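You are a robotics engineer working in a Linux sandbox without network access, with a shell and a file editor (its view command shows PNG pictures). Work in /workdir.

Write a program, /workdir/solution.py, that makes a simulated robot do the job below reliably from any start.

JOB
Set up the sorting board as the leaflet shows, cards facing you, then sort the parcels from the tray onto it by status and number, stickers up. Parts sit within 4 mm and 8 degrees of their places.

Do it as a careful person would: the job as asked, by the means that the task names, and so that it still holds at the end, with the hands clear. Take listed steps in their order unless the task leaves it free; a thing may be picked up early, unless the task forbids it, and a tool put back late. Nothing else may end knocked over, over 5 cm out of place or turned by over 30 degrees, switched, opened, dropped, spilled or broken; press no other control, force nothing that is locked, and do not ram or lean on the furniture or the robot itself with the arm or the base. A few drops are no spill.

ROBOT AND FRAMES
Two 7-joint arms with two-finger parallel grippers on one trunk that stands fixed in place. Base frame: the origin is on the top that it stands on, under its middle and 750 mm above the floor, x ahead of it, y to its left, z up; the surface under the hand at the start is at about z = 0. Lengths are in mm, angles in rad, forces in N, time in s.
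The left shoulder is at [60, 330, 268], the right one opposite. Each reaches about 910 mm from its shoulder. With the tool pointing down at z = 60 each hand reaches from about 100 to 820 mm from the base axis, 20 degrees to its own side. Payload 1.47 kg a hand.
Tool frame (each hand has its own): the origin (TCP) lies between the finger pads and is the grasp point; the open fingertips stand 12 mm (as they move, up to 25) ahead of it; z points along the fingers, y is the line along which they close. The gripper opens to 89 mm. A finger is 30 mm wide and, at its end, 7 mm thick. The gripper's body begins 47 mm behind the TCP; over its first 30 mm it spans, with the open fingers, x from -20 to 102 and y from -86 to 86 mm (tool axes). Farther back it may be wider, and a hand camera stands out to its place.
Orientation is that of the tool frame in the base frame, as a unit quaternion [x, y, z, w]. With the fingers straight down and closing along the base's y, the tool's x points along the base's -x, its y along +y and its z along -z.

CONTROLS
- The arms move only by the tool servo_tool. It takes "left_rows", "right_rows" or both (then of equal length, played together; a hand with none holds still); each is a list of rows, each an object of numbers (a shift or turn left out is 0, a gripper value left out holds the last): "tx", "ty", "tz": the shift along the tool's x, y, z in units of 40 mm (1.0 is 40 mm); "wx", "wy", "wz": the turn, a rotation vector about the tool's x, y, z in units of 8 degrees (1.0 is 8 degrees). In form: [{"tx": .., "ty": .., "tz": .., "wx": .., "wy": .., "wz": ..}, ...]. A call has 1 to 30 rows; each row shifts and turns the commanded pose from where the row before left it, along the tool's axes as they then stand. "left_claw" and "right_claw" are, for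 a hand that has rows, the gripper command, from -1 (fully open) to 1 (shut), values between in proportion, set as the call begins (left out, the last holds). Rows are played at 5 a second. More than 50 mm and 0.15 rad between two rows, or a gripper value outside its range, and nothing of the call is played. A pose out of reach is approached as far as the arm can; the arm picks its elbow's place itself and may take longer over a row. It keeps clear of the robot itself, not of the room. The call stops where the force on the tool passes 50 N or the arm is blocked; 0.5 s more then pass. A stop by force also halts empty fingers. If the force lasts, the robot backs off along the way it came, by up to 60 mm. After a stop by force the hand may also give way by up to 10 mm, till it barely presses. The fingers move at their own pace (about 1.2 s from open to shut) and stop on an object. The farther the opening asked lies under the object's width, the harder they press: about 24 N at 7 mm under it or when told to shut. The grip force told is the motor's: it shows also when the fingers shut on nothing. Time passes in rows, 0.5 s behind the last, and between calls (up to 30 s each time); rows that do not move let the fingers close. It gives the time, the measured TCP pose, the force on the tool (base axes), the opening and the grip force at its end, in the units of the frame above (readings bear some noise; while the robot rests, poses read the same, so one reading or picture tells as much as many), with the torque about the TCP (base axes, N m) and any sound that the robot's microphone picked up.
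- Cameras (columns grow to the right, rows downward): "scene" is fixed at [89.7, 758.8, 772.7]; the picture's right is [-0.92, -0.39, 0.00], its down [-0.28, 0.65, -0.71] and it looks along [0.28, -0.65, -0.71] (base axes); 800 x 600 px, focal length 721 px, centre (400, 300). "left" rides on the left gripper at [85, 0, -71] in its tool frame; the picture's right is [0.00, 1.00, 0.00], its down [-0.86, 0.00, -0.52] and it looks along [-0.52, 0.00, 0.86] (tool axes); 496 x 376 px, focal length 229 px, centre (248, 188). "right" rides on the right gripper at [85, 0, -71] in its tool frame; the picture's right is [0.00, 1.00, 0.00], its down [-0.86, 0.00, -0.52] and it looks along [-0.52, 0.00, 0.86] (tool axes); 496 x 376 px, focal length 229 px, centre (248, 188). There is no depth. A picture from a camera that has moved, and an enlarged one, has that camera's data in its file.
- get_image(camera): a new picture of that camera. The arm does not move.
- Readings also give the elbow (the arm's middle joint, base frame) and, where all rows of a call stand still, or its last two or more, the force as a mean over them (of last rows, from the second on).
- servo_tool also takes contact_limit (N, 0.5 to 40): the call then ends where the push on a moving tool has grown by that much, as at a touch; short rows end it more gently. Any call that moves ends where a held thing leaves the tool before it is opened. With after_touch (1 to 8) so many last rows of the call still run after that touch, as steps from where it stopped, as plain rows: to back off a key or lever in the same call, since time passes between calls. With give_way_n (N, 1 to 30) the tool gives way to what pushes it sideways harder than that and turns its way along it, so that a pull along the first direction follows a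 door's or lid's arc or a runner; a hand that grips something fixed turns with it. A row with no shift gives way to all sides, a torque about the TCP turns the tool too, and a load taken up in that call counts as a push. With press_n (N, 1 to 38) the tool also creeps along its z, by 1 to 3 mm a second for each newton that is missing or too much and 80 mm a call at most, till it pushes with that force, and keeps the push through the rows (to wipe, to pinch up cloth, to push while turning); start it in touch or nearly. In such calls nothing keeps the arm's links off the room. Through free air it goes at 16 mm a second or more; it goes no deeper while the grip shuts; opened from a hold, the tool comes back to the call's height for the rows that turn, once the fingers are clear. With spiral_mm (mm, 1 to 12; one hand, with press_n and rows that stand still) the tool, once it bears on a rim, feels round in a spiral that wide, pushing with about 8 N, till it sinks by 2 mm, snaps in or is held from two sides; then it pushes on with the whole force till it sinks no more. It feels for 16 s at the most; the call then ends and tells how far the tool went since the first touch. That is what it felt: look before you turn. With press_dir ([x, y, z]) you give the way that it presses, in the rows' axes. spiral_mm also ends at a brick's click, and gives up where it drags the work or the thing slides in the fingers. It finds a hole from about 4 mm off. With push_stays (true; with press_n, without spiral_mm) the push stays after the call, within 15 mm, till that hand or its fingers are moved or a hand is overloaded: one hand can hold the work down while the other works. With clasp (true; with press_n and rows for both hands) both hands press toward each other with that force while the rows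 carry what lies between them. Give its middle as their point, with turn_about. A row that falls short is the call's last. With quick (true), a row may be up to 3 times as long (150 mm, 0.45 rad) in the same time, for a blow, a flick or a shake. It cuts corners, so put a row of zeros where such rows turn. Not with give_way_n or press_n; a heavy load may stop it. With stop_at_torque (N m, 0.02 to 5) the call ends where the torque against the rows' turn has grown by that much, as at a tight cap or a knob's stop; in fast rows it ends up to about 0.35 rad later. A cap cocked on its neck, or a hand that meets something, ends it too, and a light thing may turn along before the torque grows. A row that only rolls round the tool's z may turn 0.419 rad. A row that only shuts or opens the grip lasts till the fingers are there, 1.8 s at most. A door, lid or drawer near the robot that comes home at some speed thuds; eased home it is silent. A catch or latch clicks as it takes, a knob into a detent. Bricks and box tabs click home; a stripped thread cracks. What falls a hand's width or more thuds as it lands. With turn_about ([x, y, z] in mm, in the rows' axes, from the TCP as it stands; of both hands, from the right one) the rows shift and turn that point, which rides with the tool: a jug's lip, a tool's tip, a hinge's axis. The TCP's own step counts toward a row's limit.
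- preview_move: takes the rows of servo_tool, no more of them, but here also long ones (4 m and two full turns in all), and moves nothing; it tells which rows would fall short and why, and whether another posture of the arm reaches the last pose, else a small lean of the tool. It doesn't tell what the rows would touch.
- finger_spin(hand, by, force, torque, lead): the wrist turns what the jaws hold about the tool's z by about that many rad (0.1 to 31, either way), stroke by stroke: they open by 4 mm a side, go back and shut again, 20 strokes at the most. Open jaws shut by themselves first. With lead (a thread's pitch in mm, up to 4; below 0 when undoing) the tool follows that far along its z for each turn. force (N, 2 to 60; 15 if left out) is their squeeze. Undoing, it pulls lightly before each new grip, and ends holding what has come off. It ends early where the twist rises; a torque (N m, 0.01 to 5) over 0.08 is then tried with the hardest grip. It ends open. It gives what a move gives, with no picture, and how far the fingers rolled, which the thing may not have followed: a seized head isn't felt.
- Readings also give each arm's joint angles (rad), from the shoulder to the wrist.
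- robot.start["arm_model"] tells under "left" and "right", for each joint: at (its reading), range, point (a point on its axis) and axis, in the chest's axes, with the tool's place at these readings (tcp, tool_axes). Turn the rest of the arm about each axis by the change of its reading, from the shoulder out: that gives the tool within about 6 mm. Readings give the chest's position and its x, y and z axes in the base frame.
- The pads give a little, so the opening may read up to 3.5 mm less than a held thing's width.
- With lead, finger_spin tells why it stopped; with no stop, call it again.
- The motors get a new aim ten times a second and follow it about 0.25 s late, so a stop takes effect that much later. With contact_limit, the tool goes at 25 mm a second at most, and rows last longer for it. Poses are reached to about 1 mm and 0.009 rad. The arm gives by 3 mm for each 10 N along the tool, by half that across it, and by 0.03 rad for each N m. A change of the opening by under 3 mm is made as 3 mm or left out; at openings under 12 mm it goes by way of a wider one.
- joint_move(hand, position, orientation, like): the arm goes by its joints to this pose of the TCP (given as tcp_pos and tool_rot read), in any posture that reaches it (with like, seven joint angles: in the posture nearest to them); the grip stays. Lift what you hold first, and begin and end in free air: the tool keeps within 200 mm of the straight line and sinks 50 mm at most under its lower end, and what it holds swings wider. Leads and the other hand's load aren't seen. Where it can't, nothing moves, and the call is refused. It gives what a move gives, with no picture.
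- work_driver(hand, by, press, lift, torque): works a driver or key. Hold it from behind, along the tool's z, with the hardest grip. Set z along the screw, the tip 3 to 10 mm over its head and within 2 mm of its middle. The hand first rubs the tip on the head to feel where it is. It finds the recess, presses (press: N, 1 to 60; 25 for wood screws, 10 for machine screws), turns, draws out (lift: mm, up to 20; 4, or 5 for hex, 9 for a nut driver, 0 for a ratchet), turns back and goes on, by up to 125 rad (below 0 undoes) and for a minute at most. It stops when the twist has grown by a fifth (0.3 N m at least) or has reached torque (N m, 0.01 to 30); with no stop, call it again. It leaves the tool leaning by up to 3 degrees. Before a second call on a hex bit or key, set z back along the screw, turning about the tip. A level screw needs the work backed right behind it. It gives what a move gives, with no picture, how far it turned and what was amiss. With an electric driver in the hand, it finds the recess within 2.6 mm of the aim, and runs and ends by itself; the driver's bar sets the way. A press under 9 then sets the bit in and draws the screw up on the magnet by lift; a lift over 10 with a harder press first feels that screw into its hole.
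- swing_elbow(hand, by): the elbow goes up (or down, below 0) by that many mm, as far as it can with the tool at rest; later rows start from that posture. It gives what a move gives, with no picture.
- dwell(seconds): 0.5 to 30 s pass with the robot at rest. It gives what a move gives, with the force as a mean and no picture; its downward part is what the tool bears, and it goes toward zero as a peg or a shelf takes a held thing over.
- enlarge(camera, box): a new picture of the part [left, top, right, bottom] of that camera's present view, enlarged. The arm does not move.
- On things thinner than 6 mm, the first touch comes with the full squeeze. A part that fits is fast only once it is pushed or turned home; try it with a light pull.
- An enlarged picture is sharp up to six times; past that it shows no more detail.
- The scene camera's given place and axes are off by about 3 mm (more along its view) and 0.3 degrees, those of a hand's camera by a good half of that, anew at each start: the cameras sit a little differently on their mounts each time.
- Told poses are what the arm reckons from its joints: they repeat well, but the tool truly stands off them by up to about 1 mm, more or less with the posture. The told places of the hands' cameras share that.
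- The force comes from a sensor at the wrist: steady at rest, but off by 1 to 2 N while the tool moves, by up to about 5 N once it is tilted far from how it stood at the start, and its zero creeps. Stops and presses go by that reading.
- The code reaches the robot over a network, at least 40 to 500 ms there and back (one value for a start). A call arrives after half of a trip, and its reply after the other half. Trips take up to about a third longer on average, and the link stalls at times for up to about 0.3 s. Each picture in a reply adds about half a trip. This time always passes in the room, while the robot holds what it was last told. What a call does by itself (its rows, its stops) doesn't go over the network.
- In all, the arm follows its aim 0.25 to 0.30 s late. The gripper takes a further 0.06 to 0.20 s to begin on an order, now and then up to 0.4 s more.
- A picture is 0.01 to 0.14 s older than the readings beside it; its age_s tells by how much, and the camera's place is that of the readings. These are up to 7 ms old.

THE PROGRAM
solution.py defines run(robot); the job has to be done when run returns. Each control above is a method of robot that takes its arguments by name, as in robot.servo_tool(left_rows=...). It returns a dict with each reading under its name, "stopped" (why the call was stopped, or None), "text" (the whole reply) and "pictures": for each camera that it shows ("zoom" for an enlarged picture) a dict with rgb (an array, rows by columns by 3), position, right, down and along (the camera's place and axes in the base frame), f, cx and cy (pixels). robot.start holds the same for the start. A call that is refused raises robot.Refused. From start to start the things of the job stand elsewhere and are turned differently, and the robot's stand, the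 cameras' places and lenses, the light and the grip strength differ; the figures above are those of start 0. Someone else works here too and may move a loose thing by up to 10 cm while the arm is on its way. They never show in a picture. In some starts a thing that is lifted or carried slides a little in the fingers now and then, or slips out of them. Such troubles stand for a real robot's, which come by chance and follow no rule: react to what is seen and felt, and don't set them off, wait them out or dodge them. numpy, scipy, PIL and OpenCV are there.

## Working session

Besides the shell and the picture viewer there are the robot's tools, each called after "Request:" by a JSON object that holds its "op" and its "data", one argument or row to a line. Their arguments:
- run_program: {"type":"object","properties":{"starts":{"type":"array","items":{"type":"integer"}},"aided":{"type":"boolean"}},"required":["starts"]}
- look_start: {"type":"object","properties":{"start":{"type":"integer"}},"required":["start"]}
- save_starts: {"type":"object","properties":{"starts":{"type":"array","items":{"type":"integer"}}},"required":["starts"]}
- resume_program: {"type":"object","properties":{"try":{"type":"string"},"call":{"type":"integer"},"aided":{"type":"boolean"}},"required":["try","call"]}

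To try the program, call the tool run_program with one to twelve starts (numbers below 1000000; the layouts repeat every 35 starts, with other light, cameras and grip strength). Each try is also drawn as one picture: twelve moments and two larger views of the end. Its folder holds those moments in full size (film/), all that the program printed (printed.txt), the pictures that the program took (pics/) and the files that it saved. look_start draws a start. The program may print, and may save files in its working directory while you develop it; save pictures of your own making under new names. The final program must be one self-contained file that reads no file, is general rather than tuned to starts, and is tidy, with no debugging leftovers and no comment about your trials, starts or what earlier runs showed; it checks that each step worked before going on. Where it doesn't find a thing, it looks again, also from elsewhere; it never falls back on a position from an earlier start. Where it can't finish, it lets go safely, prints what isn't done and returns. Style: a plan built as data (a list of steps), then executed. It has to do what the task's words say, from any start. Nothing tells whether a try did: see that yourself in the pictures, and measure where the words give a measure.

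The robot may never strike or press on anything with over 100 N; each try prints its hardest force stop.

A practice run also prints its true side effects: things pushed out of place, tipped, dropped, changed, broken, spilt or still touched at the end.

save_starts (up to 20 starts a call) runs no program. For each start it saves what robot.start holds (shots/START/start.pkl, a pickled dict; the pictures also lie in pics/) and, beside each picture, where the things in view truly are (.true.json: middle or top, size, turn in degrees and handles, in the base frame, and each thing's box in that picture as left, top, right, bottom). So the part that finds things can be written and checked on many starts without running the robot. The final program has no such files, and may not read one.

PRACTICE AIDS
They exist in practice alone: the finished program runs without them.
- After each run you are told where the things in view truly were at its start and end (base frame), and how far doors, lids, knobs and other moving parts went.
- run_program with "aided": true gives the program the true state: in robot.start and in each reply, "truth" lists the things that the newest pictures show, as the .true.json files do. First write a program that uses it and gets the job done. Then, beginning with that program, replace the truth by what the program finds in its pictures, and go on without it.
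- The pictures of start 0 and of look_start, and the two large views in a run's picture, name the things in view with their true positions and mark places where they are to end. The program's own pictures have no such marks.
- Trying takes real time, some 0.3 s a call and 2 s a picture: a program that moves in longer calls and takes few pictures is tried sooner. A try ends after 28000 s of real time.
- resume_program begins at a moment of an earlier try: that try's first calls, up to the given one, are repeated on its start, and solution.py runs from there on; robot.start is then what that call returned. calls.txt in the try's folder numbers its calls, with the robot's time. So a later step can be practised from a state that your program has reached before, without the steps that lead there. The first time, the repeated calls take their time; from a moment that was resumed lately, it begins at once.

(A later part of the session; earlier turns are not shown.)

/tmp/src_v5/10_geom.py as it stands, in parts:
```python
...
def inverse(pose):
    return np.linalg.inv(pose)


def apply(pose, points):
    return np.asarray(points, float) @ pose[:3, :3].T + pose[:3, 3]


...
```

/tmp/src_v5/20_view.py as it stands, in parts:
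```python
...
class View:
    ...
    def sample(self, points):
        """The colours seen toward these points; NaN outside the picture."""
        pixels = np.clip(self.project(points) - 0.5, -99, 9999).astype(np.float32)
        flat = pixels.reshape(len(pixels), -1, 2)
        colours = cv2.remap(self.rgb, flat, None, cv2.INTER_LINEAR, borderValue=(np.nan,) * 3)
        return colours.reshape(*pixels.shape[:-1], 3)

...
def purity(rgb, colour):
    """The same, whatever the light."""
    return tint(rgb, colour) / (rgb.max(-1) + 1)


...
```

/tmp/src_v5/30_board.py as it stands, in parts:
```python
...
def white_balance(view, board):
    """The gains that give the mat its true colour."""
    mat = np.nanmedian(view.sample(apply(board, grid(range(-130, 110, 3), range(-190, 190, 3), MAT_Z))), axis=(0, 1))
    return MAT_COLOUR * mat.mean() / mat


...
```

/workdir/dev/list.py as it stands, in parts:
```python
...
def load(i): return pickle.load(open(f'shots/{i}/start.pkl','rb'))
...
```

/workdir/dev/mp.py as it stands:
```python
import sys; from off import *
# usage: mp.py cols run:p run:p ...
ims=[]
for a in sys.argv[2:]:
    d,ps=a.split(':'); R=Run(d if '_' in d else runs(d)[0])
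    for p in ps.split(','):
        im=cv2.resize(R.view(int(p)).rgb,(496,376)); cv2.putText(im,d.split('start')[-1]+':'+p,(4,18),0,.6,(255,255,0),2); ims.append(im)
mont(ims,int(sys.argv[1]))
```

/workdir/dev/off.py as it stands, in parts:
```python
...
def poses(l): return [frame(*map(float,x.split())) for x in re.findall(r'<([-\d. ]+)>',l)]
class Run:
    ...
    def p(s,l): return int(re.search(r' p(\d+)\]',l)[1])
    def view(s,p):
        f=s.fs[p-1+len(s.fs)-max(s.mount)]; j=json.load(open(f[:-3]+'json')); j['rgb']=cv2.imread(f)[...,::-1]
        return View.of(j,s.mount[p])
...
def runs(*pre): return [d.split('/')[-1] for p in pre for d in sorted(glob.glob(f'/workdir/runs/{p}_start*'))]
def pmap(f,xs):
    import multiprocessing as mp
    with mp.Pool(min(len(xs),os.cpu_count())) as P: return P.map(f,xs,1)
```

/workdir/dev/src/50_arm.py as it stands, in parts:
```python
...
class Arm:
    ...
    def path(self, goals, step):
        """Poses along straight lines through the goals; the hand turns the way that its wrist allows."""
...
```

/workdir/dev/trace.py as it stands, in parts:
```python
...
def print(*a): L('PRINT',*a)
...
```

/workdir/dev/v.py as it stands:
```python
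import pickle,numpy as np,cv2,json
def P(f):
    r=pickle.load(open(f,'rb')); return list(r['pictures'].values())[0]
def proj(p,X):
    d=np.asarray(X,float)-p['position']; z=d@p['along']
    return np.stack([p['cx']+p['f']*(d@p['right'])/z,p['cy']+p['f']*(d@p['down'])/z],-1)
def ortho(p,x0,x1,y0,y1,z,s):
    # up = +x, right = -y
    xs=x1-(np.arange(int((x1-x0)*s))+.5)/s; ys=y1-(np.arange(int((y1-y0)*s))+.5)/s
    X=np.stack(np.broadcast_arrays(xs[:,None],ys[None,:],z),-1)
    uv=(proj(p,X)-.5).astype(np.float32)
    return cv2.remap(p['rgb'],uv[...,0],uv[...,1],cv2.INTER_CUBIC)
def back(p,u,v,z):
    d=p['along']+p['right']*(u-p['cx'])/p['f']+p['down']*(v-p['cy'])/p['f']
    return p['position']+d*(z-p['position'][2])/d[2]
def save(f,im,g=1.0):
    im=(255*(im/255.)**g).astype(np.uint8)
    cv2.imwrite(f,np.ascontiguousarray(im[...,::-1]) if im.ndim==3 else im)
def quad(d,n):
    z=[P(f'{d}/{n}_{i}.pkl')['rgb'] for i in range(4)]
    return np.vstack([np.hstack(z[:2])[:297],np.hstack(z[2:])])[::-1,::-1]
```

```bash
cd /workdir; cat dev/src/60_*; cat dev/trace.py dev/off.py
```

```text
# ---------------------------------------------------------------- the plan

@dataclass(eq=False)
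class Step:
    """Put this part at this place, which is the middle of its underside in the board's frame."""
    label: str
    part: Part
    place: np.ndarray


def make_plan():
    """The leaflet's steps in its order: dividers, cards, then the parcels lane by lane."""
    lanes = list(zip(STATUSES, (3, 3, 3, 2), LANE_Y))
    plan = [Step(f"divider {index + 1}", Divider(), frame(DIVIDER_X, y, MAT_Z)) for index, y in enumerate(DIVIDER_Y)]
    plan += [Step(f"{colour} card", Card(colour), frame(CARD_X, y, MAT_Z, yaw=90)) for colour, _, y in lanes]
    plan += [Step(f"{colour} parcel {row + 1}", Parcel(colour, row + 1), frame(ROW_X[row], y, MAT_Z))
             for colour, count, y in lanes for row in range(count)]
    return plan


# ---------------------------------------------------------------- carrying it out

SURVEY_Z, REST_Z = 480.0, 360.0
CLEAR_Z = 105.0
FINGER_REACH = 30.0
MEETING = frame(350, 0, 220)
UNSEATED = 8.0
AIMED_FOR, ALLOWED = 2.8, 3.6
ATTEMPTS = 8
STATIONS = np.array(list(product((410, 560), range(-480, 481, 160))))


class Job:
    def __init__(self, robot, plan):
        self.robot, self.plan = robot, plan
        self.left, self.right = self.arms = Arm(robot, "left"), Arm(robot, "right")
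        self.arm = self.left
        self.board = frame(400, np.clip((self.left.pose[1, 3] + self.right.pose[1, 3]) / 2, -190, 0))
        self.placed = {}
        self.grips_tried = Counter()
        self.first_seen = {}
        self.last_seen = None
        self.held = None

    def use(self, arm):
        """Makes this the working arm; the other one gets out of its way."""
        if arm is not self.arm:
            self.park(self.arm)
            self.arm = arm

    def park(self, arm):
        """Takes an arm to its own side, but not beyond the tray or the rack, with its shoulder out of the way."""
        y = np.clip(arm.sign * 450, self.board[1, 3] - 560, self.board[1, 3] + 560)
        arm.swing_to(frame(350, y, REST_Z), shoulder_in=1.0)

    def look_down_on(self, x, y, z=SURVEY_Z, pitch=-16):
        views = [eye(x, y, z, pitch + change) for change in (0, -8, 8, -15, 15)]
        self.arm.swing_to(min(views, key=self.arm.strain))
        return self.arm.panorama()

    def surveys(self, hint):
        """Views of the table from above, from the likeliest place outward."""
        stations = STATIONS + (0, self.board[1, 3])
        first = np.clip(hint, stations.min(0), stations.max(0))
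        for x, y in [first] + sorted(stations, key=lambda station: np.linalg.norm(station - first)):
            if self.arm.sign * y < -150:
                self.use(self.left if y > 0 else self.right)
            yield self.look_down_on(x, y)

    def board_guesses(self, view):
        """Where the board may be, judging by its print or by a parcel that is on it."""
        yield search_board(view)
        for step, pose in self.placed.items():
            if isinstance(step.part, Parcel):
                yield from (upright(seen @ inverse(pose)) for seen in self.sightings(step.part, view, view.origin))

    def find_board(self):
        for view in self.surveys(self.board[:2, 3]):
            for guess in self.board_guesses(view):
                if guess is not None and (self.track_board(view, guess, in_each_part=12) or self.track_board(
                        self.look_down_on(max(guess[0, 3], 370), guess[1, 3]), guess, in_each_part=12)):
                    return
        raise Trouble("the board isn't to be seen")

    def track_board(self, view, guess, least=18, in_each_part=0):
        """Brings the board's pose up to date, if a view shows enough lines near a guess, also by lane and by row."""
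        parts = [step.part.marks.moved(pose, every=2 if isinstance(step.part, Divider) else 4)
                 for step, pose in self.placed.items() if not isinstance(step.part, Card)]
        guesses = [at_height(guess, 0) @ frame(x) for x in (0, -5, 5)]
        board, sightings = best_fit(view, guesses, [PRINT] + parts, (3.0, 1.0), FLAT_ON_TABLE)
        ahead, behind, left, right = support(sightings)
        xs, ys, _ = Lines.join([sighting.lines for sighting in sightings]).points.T
        counts = [(np.abs(xs - x) < 42).sum() for x in ROW_X] + [(np.abs(ys - y) < 42).sum() for y in LANE_Y]
        if min(ahead + behind, left + right) < least or min(counts) < in_each_part:
            return False
        self.board = upright(at_height(board, 0))
        return True

    def calibrate(self, arm):
        self.use(arm)
        self.find_board()
        views = []
        for z, turn in ((210, 0), (210, 70), (125, 70), (125, 0), (125, -70), (210, -70)):
            spot = frame(*self.board[:2, 3], z)
            self.use(arm)
            arm.travel(spot @ frame(yaw=arm.bearing(spot) + turn), CLEAR_Z + FINGER_REACH)
            views.append(arm.look())
        mount, self.board = camera_mount(views, self.board)
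        arm.mount, arm.balance = arm.mount @ mount, arm.balance * white_balance(views[0], self.board)

    def clear_arms(self):
        for arm in 2 * sorted(self.arms, key=lambda arm: -arm.sign * arm.pose[1, 3]):
            self.park(arm)

    def sightings(self, part, view, near):
        """The poses at which a view shows the part, nearest first."""
        taken = [self.board @ pose for step, pose in self.placed.items() if step.part is not part]
        for rough in sorted(part.spot(view), key=lambda pose: np.linalg.norm(pose[:2, 3] - near[:2])):
            if all(gap(rough, pose)[0] > 15 for pose in taken):
                pose = part.recognise(self.arm.look_at(part.corners(rough, 20)), rough)
                if pose is not None:
                    yield pose

    def find(self, part):
        """The part in the guise in which it is seen, upright or fallen, and its pose."""
        guises = [part, Fallen(part)] if isinstance(part, Plate) else [part]
        hint, near = (400, self.board[1, 3] + (400 if isinstance(part, Parcel) else -340)), self.board[:2, 3]
        if self.last_seen is not None:
            guises, hint, near = guises[::-1], self.last_seen, self.last_seen
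        for view in self.surveys(hint):
            for guise in guises:
                for pose in self.sightings(guise, view, near):
                    if not isinstance(guise, Card) or self.is_solid(guise, pose):
                        self.first_seen.setdefault(part, pose)
                        self.last_seen = pose[:2, 3]
                        return guise, pose
        raise Trouble(f"no {part.name} is to be seen")

    def is_solid(self, part, pose):
        """Whether a step to the side leaves the part at its pose, which a line drawn in the leaflet doesn't."""
        arm, before = self.arm, self.arm.pose
        asides = [frame(*by * pose[:3, 0]) @ before for by in (-90, 90)]
        arm.move(min(asides, key=lambda aside: arm.strain(aside) + 0.01 * abs(aside[1, 3] - pose[1, 3])), settle=2)
        again = part.recognise(arm.look_at(part.corners(pose, 20)), pose)
        if again is not None and gap(again, pose)[0] < 6:
            return True
        arm.move(before, settle=2)
        return False

    def obstacles(self):
        """The board and what is on it, each with its pose."""
        things = [(slab, slab.place) for slab in SLABS] + [(step.part, pose) for step, pose in self.placed.items()]
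        return [(thing, self.board @ pose) for thing, pose in things]

    def obstacles_around(self, part, pose):
        """The same, and the loose parts that are to be seen beside this one."""
        view, column = self.look_down_on(*pose[:2, 3]), at_height(upright(pose), CLEAR_Z)
        return self.obstacles() + [(step.part, seen) for step in self.plan if step not in self.placed
                                   for seen in step.part.spot(view) if part.distances(column, seen[:3, 3]) > 8]

    def choose_grip(self, step, pose, obstacles):
        """The least effort, and the arm, the hand's pose on the part and the part's way round that it takes.

        A grip that has failed again and again counts as more effort, so that another gets its turn.
        """
        part, options = step.part, []
        for arm, yaw, lean, turn in product(self.arms, (0, 180), part.leans, part.symmetries):
            grip = frame(yaw=yaw) @ part.grip(pose, lean)
            top = frame(z=part.height, yaw=turn)
            hands = [pose @ grip, self.board @ step.place @ top @ grip]
            strain = max(arm.strain(frame(z=z) @ hand) for hand in hands for z in (0, 90))
            twist = max(abs(arm.twist(hand)) for hand in hands)
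            effort = strain + 0.3 * abs(lean) + 0.02 * twist + 2 * (arm is not self.arm)
            points = apply(hands[0], hand_points(part.opening))
            effort += sum((thing.distances(at, points) < 2).sum() for thing, at in obstacles)
            way = step, arm, yaw, lean
            options.append((way, (effort + 5 * (self.grips_tried[way] // 2), arm, grip, turn)))
        way, choice = min(options, key=lambda option: option[1][0])
        self.grips_tried[way] += 1
        return choice

    def holds(self, part):
        least, most = part.held_widths
        return least < self.arm.reading("gripper_width") < most and self.arm.reading("finger_force") > 1.5

    def pick(self, part, pose, grip):
        """Takes hold of the part, and tells where it then is."""
        arm = self.arm
        arm.travel(pose @ frame(z=60) @ grip, CLEAR_Z + FINGER_REACH)
        pose = part.pinpoint(arm.look_at(part.corners(pose, 20)), pose)
        if pose is None:
            raise Trouble(f"the {part.name} isn't where it was")
        if isinstance(part, Parcel):
            on_board = (np.abs(inverse(self.board) @ pose)[:2, 3] < BOARD_HALF).all()
            part.height = pose[2, 3] - (MAT_Z if on_board else TRAY_Z)
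        arm.set_fingers(part.opening)
        arm.move_exactly(pose @ frame(z=part.approach) @ grip, within=1.8)
        if arm.move(pose @ grip, step=part.pace, touch=6):
            if gap(arm.pose, pose @ grip)[0] > part.leeway:
                if not isinstance(part, Plate):
                    self.make_room(part, pose, grip)
                raise Trouble("the fingers met something")
            arm.move(arm.pose @ frame(z=tip_length(part.width) - tip_length(part.opening)))
        arm.set_fingers(part.shut)
        if not self.holds(part):
            raise Trouble(f"the fingers missed the {part.name}")
        self.held = inverse(arm.pose) @ pose
        if isinstance(part, Parcel):
            part.opening = arm.reading("gripper_width") + part.release
        return pose

    def make_room(self, part, pose, grip):
        """Slides a part, with the fingertips on its top, to where it lies flat and the fingers have room."""
        arm, shift = self.arm, part.way_out(pose, grip, self.obstacles_around(part, pose))
        shares = 0, 0, 0, 0, 1 + part.overshoot / np.linalg.norm(shift), 1
        pressing = frame(*pose[:3, 3], yaw=yaw_of(pose @ grip)) @ frame(z=tip_length(0))
        arm.set_fingers(22)
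        arm.travel(pressing @ frame(z=50), CLEAR_Z + FINGER_REACH)
        if abs(self.lower(pressing, 8)) < 6 + tilt_of(pose) / 2:
            arm.move(*[frame(*share * shift) @ arm.pose for share in shares], step=2.5, press_n=part.drag_force)

    def measure_held(self, part):
        arm = self.arm
        self.last_seen = (arm.pose @ self.held)[:2, 3]
        held = part.in_hand(arm.look_at(part.corners(arm.pose @ self.held, 12)), arm.pose, self.held)
        if not self.holds(part):
            raise Trouble(f"the {part.name} has left the fingers")
        if held is not None:
            self.held = held

    def lower(self, seat, start):
        """Feels its way down to the hand pose `seat`, from this far above, and tells how far short it stops."""
        arm = self.arm
        if not arm.move(frame(z=start) @ seat, step=5, touch=6):
            arm.move(frame(z=-7) @ seat, step=1.5, touch=4)
        return arm.pose[2, 3] - seat[2, 3]

    def hover(self, part, pose):
        """Carries the held part to above this pose, clear of all that is on the board."""
        self.arm.rise((at_height(self.arm.pose @ self.held, CLEAR_Z + part.height) @ inverse(self.held))[2, 3], step=20)
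        self.arm.cross(at_height(pose, CLEAR_Z + part.height) @ inverse(self.held), step=20)

    def set_down(self, step, turn):
        """Brings the held part home to its place, as the height at which it stops confirms."""
        arm, part = self.arm, step.part

        def seat(x=0.0, y=0.0, z=0.0):
            return self.board @ step.place @ frame(x, y, z + part.height, turn) @ inverse(self.held)

        for x, y in part.nudges:
            for lookout in (seat(*part.lookout), self.board @ frame(60, yaw=yaw_of(inverse(self.board) @ seat()))):
                self.hover(part, upright(lookout @ self.held))
                if self.track_board(arm.look(), self.board, least=12):
                    break
            else:
                raise Trouble("the board isn't where it was")
            self.hover(part, seat() @ self.held)
            self.measure_held(part)
            arm.move_exactly(seat(x, y, 62), within=1.8)
            if self.lower(seat(x, y), 9 if isinstance(part, Parcel) else 23) < UNSEATED:
                return
            if isinstance(part, Divider):
                self.gauge(seat(0, 9, RAIL_Z - MAT_Z))
        raise Trouble(f"the {part.name} doesn't go down into its place")

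    def gauge(self, on_rails):
        """Levels a divider on top of the rails, which also shows how far it has slid down in the fingers."""
        arm = self.arm
        arm.travel(frame(z=50) @ on_rails, on_rails[2, 3] + 50, step=20)
        if arm.move(frame(z=-7) @ on_rails, step=2, touch=11):
            self.held = frame(z=on_rails[2, 3] - arm.pose[2, 3]) @ self.held

    def put_back(self, part, pose):
        self.hover(part, pose)
        self.measure_held(part)
        self.lower(pose @ inverse(self.held), 23)

    def let_go(self, part):
        arm = self.arm
        if arm.reading("gripper_width") < part.held_widths[1]:
            arm.set_fingers(arm.reading("gripper_width") + part.release)
        if self.held is not None:
            self.last_seen, self.held = (arm.pose @ self.held)[:2, 3], None
        arm.rise(CLEAR_Z + FINGER_REACH, step=20)
        arm.set_fingers(FULL_OPENING)

    def hand_over(self, fallen):
        """Has the other hand take a fallen plate by its top edge, whichever that is; tells whether it did."""
        giver, plate = self.arm, fallen.plate
        taker = self.left if giver is self.right else self.right
        giver.rise(MEETING[2, 3], step=20)
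        for turn in (0, 180):
            offered = MEETING @ frame(roll=-45 * giver.sign) @ frame(z=fallen.height / 2, yaw=turn)
            giver.move(offered @ inverse(self.held), step=20)
            self.measure_held(fallen)
            top = MEETING @ frame(roll=-45 * taker.sign) @ frame(z=plate.height / 2, yaw=turn + 180 - yaw_of(self.held))
            self.arm = taker
            try:
                self.pick(plate, top, frame(fallen.offset, 0, -8))
            except Trouble:
                taker.back_off(plate.release, 80)
                self.use(giver)
            else:
                giver.back_off(fallen.release, 120)
                self.park(giver)
                return True
        return False

    def waiting_place(self, part):
        """Where a plate can be stood, or a fallen one laid, for a moment: in the board's frame, like a place."""
        plate = part.plate if isinstance(part, Fallen) else part
        lane = min(LANE_Y, key=lambda y: abs(apply(self.board, (0, y, 0))[1]) + 0.1 * abs(y))
        if isinstance(plate, Divider):
            return frame(DIVIDER_X, lane, RAIL_Z)
        if part is plate:
            return frame(ROW_X[1], lane, MAT_Z, yaw=90)
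        rack = np.median([pose for seen, pose in self.first_seen.items() if isinstance(seen, Divider)], axis=0)
        return inverse(self.board) @ frame(*rack[:2, 3], RACK_Z)

    def stand_up(self, fallen, pose):
        """Stands a fallen plate on the board; a card that can be had only by its ends is laid in the open first."""
        options, obstacles = [], self.obstacles_around(fallen, pose)
        for part, at in ((fallen, pose), (Fallen(fallen.plate, crosswise=True), pose @ frame(yaw=90))):
            if part.opening <= FULL_OPENING:
                effort, arm, grip, _ = self.choose_grip(Step(part.name, part, self.waiting_place(part)), at, obstacles)
                options.append((effort + 10 * part.crosswise + 30 * part.is_steep(at), arm, grip, part, at))
        effort, arm, grip, part, pose = min(options, key=lambda option: option[0])
        self.use(arm)
        try:
            if effort > 30:
                self.make_room(part, pose, grip)
                raise Trouble(f"the {part.name} lay where it couldn't be gripped")
            self.pick(part, pose, grip)
            if not part.crosswise and self.hand_over(part):
                part = part.plate
            tops = [self.board @ self.waiting_place(part) @ frame(z=part.height, yaw=yaw) for yaw in (0, 180)]
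            self.put_back(part, min(tops, key=lambda top: abs(self.arm.twist(top @ inverse(self.held)))))
        finally:
            self.let_go(part)

    def inspect(self, step, tolerance):
        """Looks whether the step's part sits in its place, to within so many mm."""
        part, goal = step.part, step.place @ frame(z=step.part.height)
        self.placed.pop(step, None)
        viewpoint = goal @ frame(*part.viewpoint)
        while not self.track_board(self.look_down_on(*(self.board @ viewpoint)[:2, 3], 400, -24), self.board):
            before = self.board
            self.find_board()
            if gap(before, self.board)[0] < 3:
                raise Trouble("the board can't be made out")
        pose = part.recognise(self.arm.look_at(part.corners(self.board @ goal, 20)), self.board @ goal)
        if pose is None or not part.sits(inverse(self.board @ goal) @ pose, tolerance):
            return False
        self.placed[step], self.last_seen = inverse(self.board) @ pose, None
        return True

    def put(self, step):
        part = step.part
        if self.last_seen is not None and self.inspect(step, AIMED_FOR):
            return
        guise, pose = self.find(part)
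        if guise is not part:
            self.stand_up(guise, pose)
            raise Trouble("it had fallen over")
        _, arm, grip, turn = self.choose_grip(step, pose, self.obstacles())
        self.use(arm)
        try:
            pose = self.pick(part, pose, grip)
            self.set_down(step, turn)
        except Trouble:
            if self.held is not None and self.holds(part):
                self.put_back(part, pose)
            raise
        finally:
            self.let_go(part)
        if not self.inspect(step, AIMED_FOR):
            raise Trouble("it doesn't sit in its place")

    def check(self, step):
        if not self.inspect(step, ALLOWED):
            self.last_seen = (self.board @ step.place)[:2, 3]
            self.put(step)

    def persist(self, label, action, *arguments):
        """Tries an action till it goes through, and tells whether it did."""
        for _ in range(ATTEMPTS):
            try:
                action(*arguments)
                return True
            except (Trouble, self.robot.Refused) as trouble:
                print(f"{label}: {trouble}")
        return False

    def execute(self):
        agenda = [("making room", self.clear_arms)]
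        agenda += [(f"{arm.side} camera", self.calibrate, arm) for arm in self.arms]
        agenda += [(step.label, action, step) for action in (self.put, self.check) for step in self.plan]
        finished = all(self.persist(*item) for item in agenda)
        self.persist("clearing the hands", self.clear_arms)
        undone = [step.label for step in self.plan if step not in self.placed]
        print("Done." if finished else "Not done: " + ", ".join(undone))


def run(robot):
    Job(robot, make_plan()).execute()

# ======== dev harness
import time as _time, traceback as _tb, builtins as _bi
np.set_printoptions(suppress=True,precision=2,linewidth=200)
_log=None; _T=[0,0,0]; _truth={}; _R={}
def L(*a):
    _log.write(f'[{_T[0]:.0f}s c{_T[1]} p{_T[2]}] '+' '.join(S(x) for x in a)+'\n'); _log.flush()
def S(x):
    if isinstance(x,np.ndarray) and x.shape==(4,4):
        return '<'+' '.join(f'{v:.1f}' for v in [*x[:3,3],*Rotation.from_matrix(x[:3,:3]).as_euler('ZYX',degrees=True)])+'>'
    if isinstance(x,Arm): return x.side
    if isinstance(x,Step): return x.label
    if isinstance(x,Part): return x.name
    if isinstance(x,(View,Job)): return ''
    if isinstance(x,Sighting): return str(x.lines.per_side())
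    if isinstance(x,(list,tuple)): return '('+', '.join(S(v) for v in x)+')'
    if isinstance(x,float): return f'{x:.2f}'
    return str(x)
def print(*a): L('PRINT',*a)
class _Robot:
    def __init__(s,r): s.r=r; s.start=r.start; s.Refused=r.Refused; s.note(r.start)
    def note(s,rep):
        if 'truth' in rep:
            new={(t['name'],*t['centre'],t.get('yaw'),t.get('tilt'),*t['size']) for t in rep['truth']}
            for n in sorted(new,key=str):
                if n not in _truth: _truth[n]=1; L('   TRUTH',*[str(v) for v in n])
    def __getattr__(s,n):
        def f(**k):
            t0=_time.time(); s0=_T[0]
            try: rep=getattr(s.r,n)(**k)
            except s.r.Refused as e: L('REFUSED',n,e); raise
            _T[1]+=1; _T[0]=rep.get('t',_T[0]); _T[2]+=bool(rep.get('pictures'))
            a=_R.setdefault(n,[0,0,0]); a[0]+=1; a[1]+=round(_time.time()-t0,2); a[2]+=_T[0]-s0
            if n in('servo_tool','joint_move'):
                h=k.get('hand') or ('left' if 'left_rows' in k else 'right')
                p=frame(*rep[h+'_tcp_pos']); p[:3,:3]=Rotation.from_quat(rep[h+'_tool_rot']).as_matrix()
                L('      .',n[0],h[0],len(k.get(h+'_rows',[])),{a:round(b,2) for a,b in k.items() if isinstance(b,(int,float))} or '',p@FLIP,'F',np.array(rep[h+'_force']),'w',rep[h+'_gripper_width'],round(rep[h+'_finger_force']),'q',np.round([*rep[h+'_joint angles'],*np.round(rep[h+'_elbow'])],1),*[l for l in rep['text'].replace('the force on the tool changed by as much as was asked','TOUCH').split('\n') if not l.startswith(('left_','right_','t:','chest')) and 'joints allow' not in l])
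            s.note(rep); rep.pop('truth',None); return rep
        return f
def _trace(o,n,pre=False):
    f=o[n] if isinstance(o,dict) else getattr(o,n,None)
    if f is None: return
    def g(*a,**k):
        if pre: L('>>',n,*a)
        r=f(*a,**k)
        if not pre: L('  ',n,*(a[:3] if n=='choose_grip' else a),'->',r)
        return r
    if isinstance(o,dict): o[n]=g
    else: setattr(o,n,g)
for _n in ('search_board','camera_mount'): _trace(globals(),_n)
_fit=fit; _bf=best_fit; _depth=[0]
def fit(*a):
    r=_fit(*a)
    if not _depth[0]: L('   fit',a[1],'->',r)
    return r
def best_fit(*a):
    _depth[0]=1; r=_bf(*a); _depth[0]=0; L('   bfit',a[1][0],'->',r[0],r[1][0],support(r[1])); return r
_mh=Job.measure_held
def _measure_held(self,part):
    b=self.held; _mh(self,part); L('   in_hand',part,b,'->',self.held if self.held is not b else 'NONE')
Job.measure_held=_measure_held
for _n in ('find','choose_grip','pick','lower'): _trace(Job,_n)
for _n in ('put','put_back','check','stand_up','hand_over','make_room'): _trace(Job,_n,True)
_insp=Job.inspect
def _inspect(self,step,*a,**k):
    r=_insp(self,step,*a,**k); L('   inspect',step,r,inverse(step.place@frame(z=step.part.height))@self.placed[step] if step in self.placed else '','board',self.board,'sticker',getattr(step.part,'sticker','')); return r
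Job.inspect=_inspect
_run=run
def run(robot):
    global _log
    _log=open('log.txt','w'); t=_time.time(); c=_time.process_time()
    try: _run(_Robot(robot))
    except Exception: L('CRASH',_tb.format_exc()); _bi.print(_tb.format_exc()[-600:])
    L('END real',_time.time()-t,'cpu',_time.process_time()-c,_time.strftime('%H:%M:%S',_time.gmtime(t)),{k:np.round(v) for k,v in _R.items()})
import sys,glob,time,pickle,re,json,os; sys.path.insert(0,'/workdir/dev')
from v import save
exec(''.join(open(f).read() for f in sorted(glob.glob('/workdir/dev/src/*.py'))))
np.set_printoptions(suppress=True,precision=2,linewidth=200)
def S(x): return 'None' if x is None else '<'+' '.join(f'{v:.1f}' for v in [*x[:3,3],*Rotation.from_matrix(x[:3,:3]).as_euler('ZYX',degrees=True)])+'>'
def poses(l): return [frame(*map(float,x.split())) for x in re.findall(r'<([-\d. ]+)>',l)]
class Run:
    def __init__(s,d):
        s.d=d; s.fs=sorted([f for f in glob.glob(f'/workdir/runs/{d}/pics/*.png') if not f.split('/')[-1].startswith('000')],key=lambda f:int(f.split('/')[-1].split('_')[0]))
        s.lines=[l for l in open(f'/workdir/runs/{d}/log.txt') if l[0]=='[']; s.mount={}; s.hand={}; m={'l':np.eye(4),'r':np.eye(4)}; h='l'; hp=None
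        k=re.search(r'RES=dict\(mounts=(\[.*?\])',open(f'/workdir/runs/{d}/solution.py').read())
        if k: m=dict(zip('lr',[frame(*x) for x in eval(k[1])]))
        for l in s.lines:
            p=s.p(l)
            for q in range(max(s.mount,default=0)+1,p+1): s.mount[q]=m[h]; s.hand[q]=hp
            k=re.search(r'\. [sj] (\w) ',l)
            if k: h=k[1]; hp=poses(l)[0]
            if 'camera_mount' in l and '->' in l: m[h]=poses(l.split('->')[1])[0]
    def p(s,l): return int(re.search(r' p(\d+)\]',l)[1])
    def view(s,p):
        f=s.fs[p-1+len(s.fs)-max(s.mount)]; j=json.load(open(f[:-3]+'json')); j['rgb']=cv2.imread(f)[...,::-1]
        return View.of(j,s.mount[p])
    def grep(s,pat): return [(s.p(l),l) for l in s.lines if re.search(pat,l)]
def mont(ims,cols,f='/workdir/dev/a.png',g=.8):
    ims=[np.clip(i,0,255) for i in ims]; ims+=[ims[0]*0]*(-len(ims)%cols)
    save(f,np.vstack([np.hstack(ims[i:i+cols]) for i in range(0,len(ims),cols)]),g)
def pano(R,p):
    u,l=R.view(p),R.view(p+1); return replace(u,rgb=np.vstack([u.rgb,l.rgb]))
def runs(*pre): return [d.split('/')[-1] for p in pre for d in sorted(glob.glob(f'/workdir/runs/{p}_start*'))]
def pmap(f,xs):
    import multiprocessing as mp
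    with mp.Pool(min(len(xs),os.cpu_count())) as P: return P.map(f,xs,1)
```

```bash
cd /workdir; grep -n -E " p(89|9[0-9]|10[0-9])\]" runs/039_start147/log.txt | grep -v '  \. ' | cut -c1-220 | head -50; cd dev; python3 mp.py 2 039_start147:92,95; ls ../runs | sed 's/_.*//' | sort | uniq -c | tr '\n' ' '; df -h /workdir | tail -1
```

```text
294:[368s c264 p89]    bfit <482.0 -137.9 174.9 89.9 -0.1 0.1> -> <482.9 -136.6 175.0 89.8 -0.1 0.1> [3 3 7 7] [6 3 7 7]
295:[368s c264 p89]    in_hand blue card <0.1 0.3 7.3 0.0 0.2 0.0> -> <1.4 -0.6 7.4 -0.0 0.2 0.0>
299:[377s c267 p89]    lower  <481.6 -138.6 76.9 89.8 -0.2 -0.0> 23 -> -0.49
305:[385s c274 p91]    bfit <337.0 -186.7 0.0 -0.2 0.0 0.0> -> <336.7 -186.0 -0.3 -0.3 0.0 0.1> [52 42 54 54] [56 46 85 97]
306:[385s c275 p92]    fit <481.9 -136.8 84.3 89.7 0.0 0.0> -> (<482.4 -137.9 84.2 89.8 -0.0 0.0>, ([ 3  3  0 24]))
307:[385s c275 p92]    inspect blue card False  board <336.7 -186.0 0.0 -0.3 0.0 0.0> sticker 
308:[385s c275 p92] PRINT blue card: it doesn't sit in its place
309:[385s c275 p92] >> put  blue card
311:[387s c278 p94]    bfit <336.7 -186.0 0.0 -0.3 0.0 0.0> -> <336.7 -186.1 0.0 -0.2 -0.0 0.0> [52 43 54 54] [56 47 87 96]
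312:[387s c279 p95]    fit <481.8 -136.6 84.3 89.8 0.0 0.0> -> (<482.3 -138.1 84.2 89.7 0.0 0.0>, ([ 3  3  0 24]))
313:[387s c279 p95]    inspect blue card False  board <336.7 -186.1 0.0 -0.2 0.0 0.0> sticker 
315:[390s c283 p98]    bfit <610.4 -217.8 25.0 3.0 0.0 0.0> -> <627.0 -238.8 -46.7 5.4 -11.0 -0.0> [10 11  2  2] [10 11  2  2]
316:[390s c283 p98]    bfit <610.4 -217.8 25.0 3.0 0.0 0.0> -> <617.0 -233.3 -14.9 6.6 -34.9 -3.0> [10 11  3  3] [10 11  3  3]
317:[390s c284 p99]    fit <483.4 -137.9 78.0 90.0 0.0 0.0> -> (<482.9 -138.0 84.0 89.8 0.0 -0.0>, ([ 3  3  0 24]))
319:[393s c288 p102]    bfit <590.2 -164.3 25.0 90.0 0.0 0.0> -> <625.1 -158.0 -68.3 -174.6 62.2 0.0> [11  0 10  2] [11  0 10  2]
320:[393s c288 p102]    bfit <590.2 -164.3 25.0 90.0 0.0 0.0> -> <610.1 -157.2 -29.3 -179.2 -27.1 6.1> [11  1 11  3] [11  1 11  3]
321:[393s c289 p103]    fit <484.2 -137.8 78.0 90.0 0.0 0.0> -> (<482.5 -138.2 84.3 89.7 -0.0 0.0>, ([ 3  3  0 24]))
323:[398s c291 p104]    fit <482.5 -138.2 84.3 89.7 -0.0 0.0> -> (<482.3 -137.8 84.9 89.7 -0.0 -0.0>, ([ 3  3  0 24]))
324:[398s c291 p104]    find  blue card -> (blue card, <482.5 -138.2 84.3 -90.3 0.0 -0.0>)
325:[398s c291 p104]    choose_grip  blue card <482.5 -138.2 84.3 -90.3 0.0 -0.0> -> (2.29, right, <0.0 0.0 -7.0 0.0 0.0 0.0>, 0)
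327:[401s c293 p105]    fit <482.5 -138.2 84.3 -90.3 0.0 -0.0> -> (<483.2 -138.8 84.3 -89.9 0.0 -0.0>, ([ 3  0 15 24]))
332:[408s c297 p105]    pick  blue card <482.5 -138.2 84.3 -90.3 0.0 -0.0> <0.0 0.0 -7.0 0.0 0.0 0.0> -> <483.2 -138.8 84.3 -89.9 0.0 -0.0>
335:[415s c300 p106]    bfit <336.7 -186.1 0.0 -0.2 0.0 0.0> -> <337.0 -186.6 -0.3 -0.2 -0.1 0.0> [35 28 18 59] [37 30 29 91]
337:[417s c302 p107]    bfit <481.9 -136.8 174.8 89.9 -0.1 -0.2> -> <483.1 -136.2 174.5 89.7 -0.1 -0.2> [3 3 7 7] [6 3 7 7]
338:[417s c302 p107]    in_hand blue card <0.6 0.6 7.6 0.2 -0.0 0.5> -> <1.3 -0.6 7.3 -0.0 -0.0 0.5>
342:[424s c305 p107]    lower  <481.7 -138.4 77.0 89.8 0.0 -0.5> 23 -> 16.69
345:[427s c308 p108]    bfit <337.0 -186.6 0.0 -0.2 0.0 0.0> -> <337.1 -186.5 -0.3 -0.3 -0.1 0.0> [34 27 18 59] [36 29 29 88]
347:[430s c310 p109]    bfit <482.7 -136.5 174.8 89.6 -0.2 0.0> -> <482.2 -136.5 175.0 89.6 -0.1 0.0> [3 3 7 7] [6 3 7 7]
348:[430s c310 p109]    in_hand blue card <1.3 -0.6 7.3 -0.0 -0.0 0.5> -> <1.2 -0.2 7.5 0.0 0.1 0.5>
352:[436s c313 p109]    lower  <482.2 -138.3 76.8 89.7 -0.1 -0.5> 23 -> 16.44
      1 002       1 004       1 005       1 006       1 007       8 008       6 009       1 010       1 011       6 012      12 013       1 014      12 015      12 016       1 017      12 018       1 019       1 020       1 021       1 022       1 023       1 024       1 025       1 026       8 027       3 028       1 029       1 030       1 031       1 032       1 033       1 034       1 035       1 036       1 037       6 038      12 039       1 040 /dev/vda        252G  7.8G   74G  10% /
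```

View /workdir/dev/a.png

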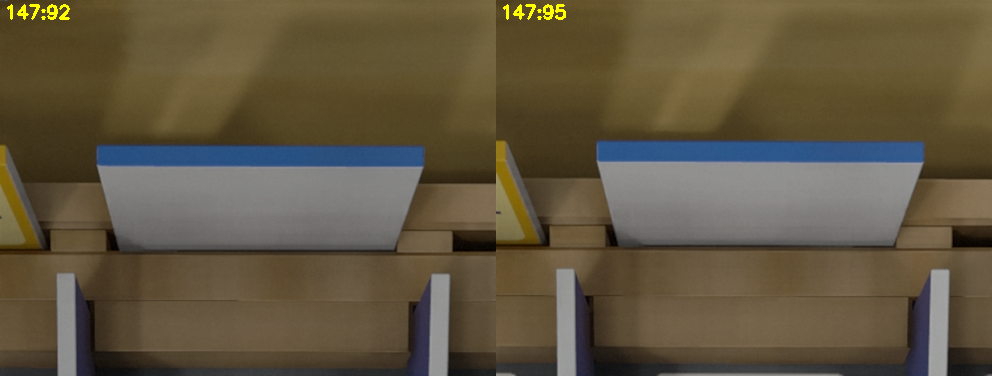

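```bash
cd /workdir; grep -n -E " p(7[6-9]|8[0-9])\]" runs/039_start147/log.txt | grep -v '  \. ' | cut -c1-220 | head -50
```

```text
272:[341s c241 p78]    fit <288.7 -400.5 78.0 178.9 0.0 0.0> -> (<288.7 -397.5 78.2 179.8 0.0 -0.0>, ([ 0  0  0 24]))
273:[341s c242 p79]    fit <432.8 -488.6 78.0 93.0 0.0 0.0> -> (<433.6 -487.9 79.0 93.3 -0.0 -0.0>, ([ 3  3  0 24]))
275:[343s c246 p82]    fit <433.4 -488.1 78.0 92.9 0.0 0.0> -> (<433.5 -487.9 78.7 93.3 -0.0 0.0>, ([ 3  3  0 24]))
277:[345s c250 p85]    fit <433.3 -491.2 78.0 93.9 0.0 0.0> -> (<433.6 -487.6 77.6 93.3 0.0 0.0>, ([ 3  3  0 24]))
279:[347s c252 p86]    fit <433.6 -487.6 77.6 93.3 0.0 0.0> -> (<433.7 -487.7 77.8 93.4 0.0 0.0>, ([ 3  3  0 24]))
280:[347s c252 p86]    find  blue card -> (blue card, <433.6 -487.6 77.6 -86.7 -0.0 -0.0>)
281:[347s c252 p86]    choose_grip  blue card <433.6 -487.6 77.6 -86.7 -0.0 -0.0> -> (1.30, right, <0.0 0.0 -7.0 0.0 0.0 0.0>, 0)
284:[352s c255 p87]    fit <433.6 -487.6 77.6 -86.7 -0.0 -0.0> -> (<433.6 -487.6 77.6 -86.8 -0.0 -0.0>, ([ 3  0 23 24]))
289:[359s c259 p87]    pick  blue card <433.6 -487.6 77.6 -86.7 -0.0 -0.0> <0.0 0.0 -7.0 0.0 0.0 0.0> -> <433.6 -487.6 77.6 -86.8 -0.0 -0.0>
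292:[366s c262 p88]    bfit <336.8 -186.0 0.0 -0.2 0.0 0.0> -> <337.0 -186.7 -0.1 -0.2 -0.1 0.0> [36 28 18 60] [39 30 34 90]
294:[368s c264 p89]    bfit <482.0 -137.9 174.9 89.9 -0.1 0.1> -> <482.9 -136.6 175.0 89.8 -0.1 0.1> [3 3 7 7] [6 3 7 7]
295:[368s c264 p89]    in_hand blue card <0.1 0.3 7.3 0.0 0.2 0.0> -> <1.4 -0.6 7.4 -0.0 0.2 0.0>
299:[377s c267 p89]    lower  <481.6 -138.6 76.9 89.8 -0.2 -0.0> 23 -> -0.49
```

```bash
cd /workdir/dev; python3 mp.py 2 039_start147:79,82,85,86
```

```text
(no output)
```

View /workdir/dev/a.png

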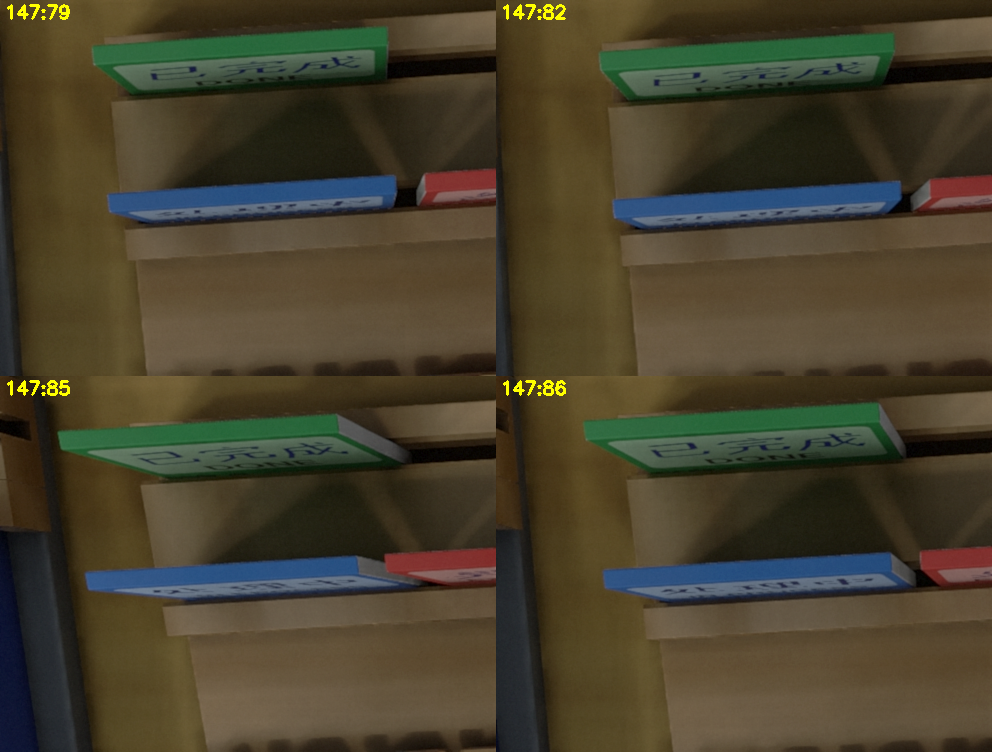

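```bash
cd /workdir/dev; cat > t1.py <<'E'
from off import *
def one(d):
    if not os.path.exists(f'/workdir/runs/{d}/log.txt'): return []
    try: R=Run(d)
    except Exception as e: return []
    if len(R.fs)<50: return []
    out=[]; col=None; h='l'; bal={'l':1,'r':1}
    for l in R.lines:
        k=re.search(r'\. [sj] (\w) ',l)
        if k: h=k[1]
        if 'camera_mount' in l and '->' in l: bal[h]=white_balance(R.view(R.p(l)-5),poses(l.split('->')[1])[1])
        k=re.search(r'>> (put|check) +(.*)',l)
        if k: col=k[2].split()[0] if 'card' in k[2] else None
        k=re.search(r' fit .*\(\[ *(\d+) +(\d+) +0 +(\d+)\]\)',l)
        if col and k and min(int(k[1]),int(k[2]))>=2 and int(k[3])>=16:
            pose=poses(l)[1]
            if not 62<pose[2,3]<106: continue
            v=R.view(R.p(l)); v.rgb=(v.rgb*bal[h]).astype(np.float32)
            def st(pts): return purity(np.nan_to_num(v.sample(apply(pose,list(pts)))),col)
            top=np.median(st(product(range(-35,36,5),[0],[0])))
            border=np.median(st(product((-38,38),[2.5],range(-40,-9,3))))
            rgb=np.nan_to_num(v.sample(apply(pose,list(product(range(-30,31),[2.5],range(-36,-11,2))))))
            lv=rgb.min(-1)
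            out.append((d,R.p(l),col,*apply(inverse(pose),v.origin),border/top,np.mean(purity(rgb,col))/top,np.median(purity(rgb,col))/top,np.std(lv)/np.mean(lv)))
    return out
r=sum(pmap(one,runs('013','015','016','018','027','039')),[])
pickle.dump(r,open('/tmp/faces.pkl','wb')); print(len(r))
E
time python3 t1.py; python3 - <<'E'
import pickle,numpy as np
r=pickle.load(open('/tmp/faces.pkl','rb'))
for col in ('yellow','blue','green','red'):
    a=np.array([x[3:] for x in r if x[2]==col])
    print(col,len(a))
    for i,n in ((3,'border'),(4,'mean'),(5,'median'),(6,'var')):
        print('  %7s'%n,np.histogram(np.clip(a[:,i],0,1.19),np.arange(0,1.21,.05))[0])
E
```

```text
923
yellow 280
   border [ 0  3  1  0  6  8  3  1  2  7  2  0  1  0  1  1  0  4  5 22 95 89  5 24]
     mean [  0   3  10   0   0   3   7 147  58  12   1   1   0   0   1   0   1   1
   0   5   5  15   1   9]
   median [  0   4   9   0   2   3   3   1  10 118  80  11   1   0   1   0   0   2
   0   3   4   0   3  25]
      var [ 2  9  2 13 23 53 76 47 17 20  5 10  2  0  0  0  0  0  0  0  0  0  0  1]
blue 216
   border [ 8  0  0  0  0  0  2  0  0  0  0  1  0  1  0  1  4  5 11 45 88 48  2  0]
     mean [ 8  0  0  0  0  0 35 67 89  6  8  1  0  0  0  0  1  0  1  0  0  0  0  0]
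   median [ 8  0  0  0  0  7 94 89  5  9  1  1  0  0  0  0  1  0  1  0  0  0  0  0]
      var [ 0  5  3 10 12 33 45 52 46 10  0  0  0  0  0  0  0  0  0  0  0  0  0  0]
green 204
   border [  2   0   0   1   0   0   0   0   0   0   0   0   0   1   0   0   0   0
   0   0   1   6  31 162]
     mean [  2   0   0  33 133  24   9   1   0   0   0   1   1   0   0   0   0   0
   0   0   0   0   0   0]
   median [ 2  0  0  0 54 98 38  5  5  0  0  1  0  1  0  0  0  0  0  0  0  0  0  0]
      var [ 2  0  0  4 16 40 58 50 28  6  0  0  0  0  0  0  0  0  0  0  0  0  0  0]
red 223
   border [ 7  0  0  0  0  1  3  2  3  5  2  0  0  0  0  0  0  1  4 11 31 59 87  7]
     mean [ 7  0  0  0  1 58 58 85  6  4  3  0  0  0  0  0  0  0  0  1  0  0  0  0]
   median [  7   0   0   0   1   1   3 186  11  10   2   1   0   0   0   0   0   0
   0   1   0   0   0   0]
      var [ 6  2 15 28 31 43 41 29 13  4  3  2  4  2  0  0  0  0  0  0  0  0  0  0]/workdir/dev/t1.py:24: RuntimeWarning: divide by zero encountered in scalar divide
  out.append((d,R.p(l),col,*apply(inverse(pose),v.origin),border/top,np.mean(purity(rgb,col))/top,np.median(purity(rgb,col))/top,np.std(lv)/np.mean(lv)))

real	0m9.982s
user	0m17.080s
sys	0m0.590s
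```

```bash
cd /workdir/dev; python3 - <<'E'
import pickle,numpy as np
r=pickle.load(open('/tmp/faces.pkl','rb'))
for x in r:
    if x[6]<0.85 and x[4]>30: print(x[0],x[1],x[2],np.round(x[3:6]),np.round(x[6:],2))
E
```

```text
013_start11 127 blue [-36.  74. 402.] [0.   0.   0.   0.12]
013_start14 106 green [ 77.  74. 401.] [0.   0.   0.   0.03]
013_start29 92 green [-49.  55. 399.] [0.   0.   0.   0.03]
013_start6 109 blue [-40.  64. 405.] [0.   0.   0.   0.19]
013_start6 127 red [-129.  192.  401.] [0.44 0.46 0.45 0.68]
013_start6 146 red [-130.   64.  404.] [0.03 0.02 0.02 0.05]
015_start12 139 red [-140.  185.  400.] [0.48 0.53 0.56 0.54]
015_start12 149 red [-145.   78.  403.] [0.04 0.04 0.04 0.05]
015_start15 80 yellow [-70.  57. 404.] [0.09 0.09 0.09 0.02]
015_start15 107 red [-114.  168.  402.] [0.42 0.34 0.34 0.38]
015_start15 114 red [-164.   97.  403.] [0.01 0.02 0.01 0.05]
015_start19 105 red [-127.  173.  403.] [0.3  0.28 0.28 0.45]
015_start19 112 red [-183.  118.  405.] [0.03 0.03 0.03 0.05]
015_start22 91 red [-167.  136.  400.] [0.37 0.39 0.35 0.63]
015_start22 102 red [-125.   74.  402.] [0.03 0.01 0.01 0.04]
015_start7 120 yellow [-154.   94.  405.] [0.13 0.12 0.12 0.02]
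016_start37 100 red [-160.  133.  399.] [0.28 0.23 0.23 0.55]
016_start81 107 red [ 40.  61. 405.] [0.01 0.02 0.02 0.04]
016_start81 108 red [-51.  61. 404.] [0.02 0.02 0.02 0.04]
018_start107 97 red [-157.  125.  402.] [0.39 0.41 0.42 0.48]
018_start111 95 red [-132.  184.  403.] [0.42 0.47 0.47 0.66]
018_start112 105 blue [ 26. 128. 401.] [0.   0.   0.   0.14]
018_start112 106 blue [-64. 127. 402.] [0.   0.   0.   0.14]
018_start112 125 red [-100.  171.  400.] [0.48 0.53 0.55 0.54]
018_start112 130 red [-83. 170. 400.] [0.52 0.51 0.53 0.55]
018_start34 104 red [-117.  165.  400.] [0.48 0.46 0.44 0.5 ]
018_start59 78 blue [-47.  33. 401.] [0.84 0.37 0.35 0.25]
027_start122 152 yellow [ -3.  68. 413.] [0.53 0.42 0.47 0.23]
027_start122 308 yellow [ -4.  67. 414.] [0.63 0.42 0.47 0.23]
027_start122 363 yellow [ -4.  67. 413.] [0.49 0.43 0.47 0.22]
027_start123 80 yellow [  1.  77. 400.] [0.22 0.1  0.1  0.05]
027_start123 82 yellow [-55. 158. 402.] [0.28 0.32 0.32 0.16]
027_start123 86 yellow [ -2.  89. 402.] [0.44 0.37 0.44 0.29]
027_start123 107 yellow [-17. 142. 382.] [0.22 0.31 0.3  0.17]
027_start123 152 yellow [ -1.  76. 399.] [0.26 0.11 0.1  0.06]
027_start123 160 yellow [  1.  88. 400.] [0.47 0.37 0.44 0.31]
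027_start123 180 yellow [-13. 139. 375.] [0.21 0.25 0.24 0.16]
027_start123 226 yellow [ -0.  76. 399.] [0.26 0.11 0.1  0.06]
027_start123 233 yellow [  0.  88. 401.] [0.46 0.37 0.44 0.31]
027_start123 253 yellow [-16. 141. 381.] [0.31 0.36 0.35 0.16]
027_start123 292 yellow [ -1.  76. 399.] [0.26 0.1  0.1  0.06]
027_start123 298 yellow [  1.  88. 400.] [0.47 0.37 0.44 0.3 ]
027_start123 318 yellow [-15. 141. 379.] [0.2  0.26 0.25 0.16]
027_start123 358 yellow [ -1.  76. 399.] [0.28 0.1  0.1  0.06]
027_start123 364 yellow [  0.  88. 401.] [0.45 0.36 0.43 0.31]
027_start123 384 yellow [-15. 142. 380.] [0.22 0.26 0.25 0.16]
027_start123 386 yellow [-144.   52.  416.] [0.29 0.31 0.3  0.12]
027_start123 432 yellow [ -1.  77. 399.] [0.25 0.11 0.1  0.05]
027_start123 438 yellow [  1.  88. 400.] [0.48 0.37 0.44 0.31]
027_start123 455 yellow [-14. 141. 381.] [0.25 0.31 0.3  0.16]
027_start123 493 yellow [ -1.  76. 399.] [0.27 0.11 0.1  0.05]
027_start123 499 yellow [ -0.  88. 401.] [0.47 0.36 0.44 0.3 ]
027_start124 76 blue [-38.  39. 402.] [0.85 0.34 0.33 0.24]
027_start124 98 red [-126.  166.  402.] [0.33 0.32 0.33 0.4 ]
039_start142 94 red [-161.  123.  403.] [0.35 0.3  0.32 0.49]
039_start146 95 red [-130.  185.  401.] [0.49 0.48 0.49 0.62]
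039_start147 85 blue [-173.   35.  401.] [0.57 0.37 0.36 0.17]
039_start147 86 blue [-82.  35. 400.] [0.81 0.36 0.35 0.22]
039_start147 92 blue [  5. 132. 314.] [0.   0.   0.   0.06]
039_start147 95 blue [  6. 132. 314.] [0.   0.   0.   0.07]
039_start147 103 blue [-44.  73. 394.] [0.   0.   0.   0.06]
039_start147 104 blue [ 46.  74. 394.] [0.   0.   0.   0.06]
039_start147 133 red [-94. 173. 400.] [0.5  0.44 0.48 0.61]
039_start147 138 red [-78. 171. 400.] [0.47 0.43 0.47 0.61]
```

```bash
cd /workdir/dev; python3 mp.py 3 027_start123:80,82,86,107 027_start122:152 039_start147:133
```

```text
(no output)
```

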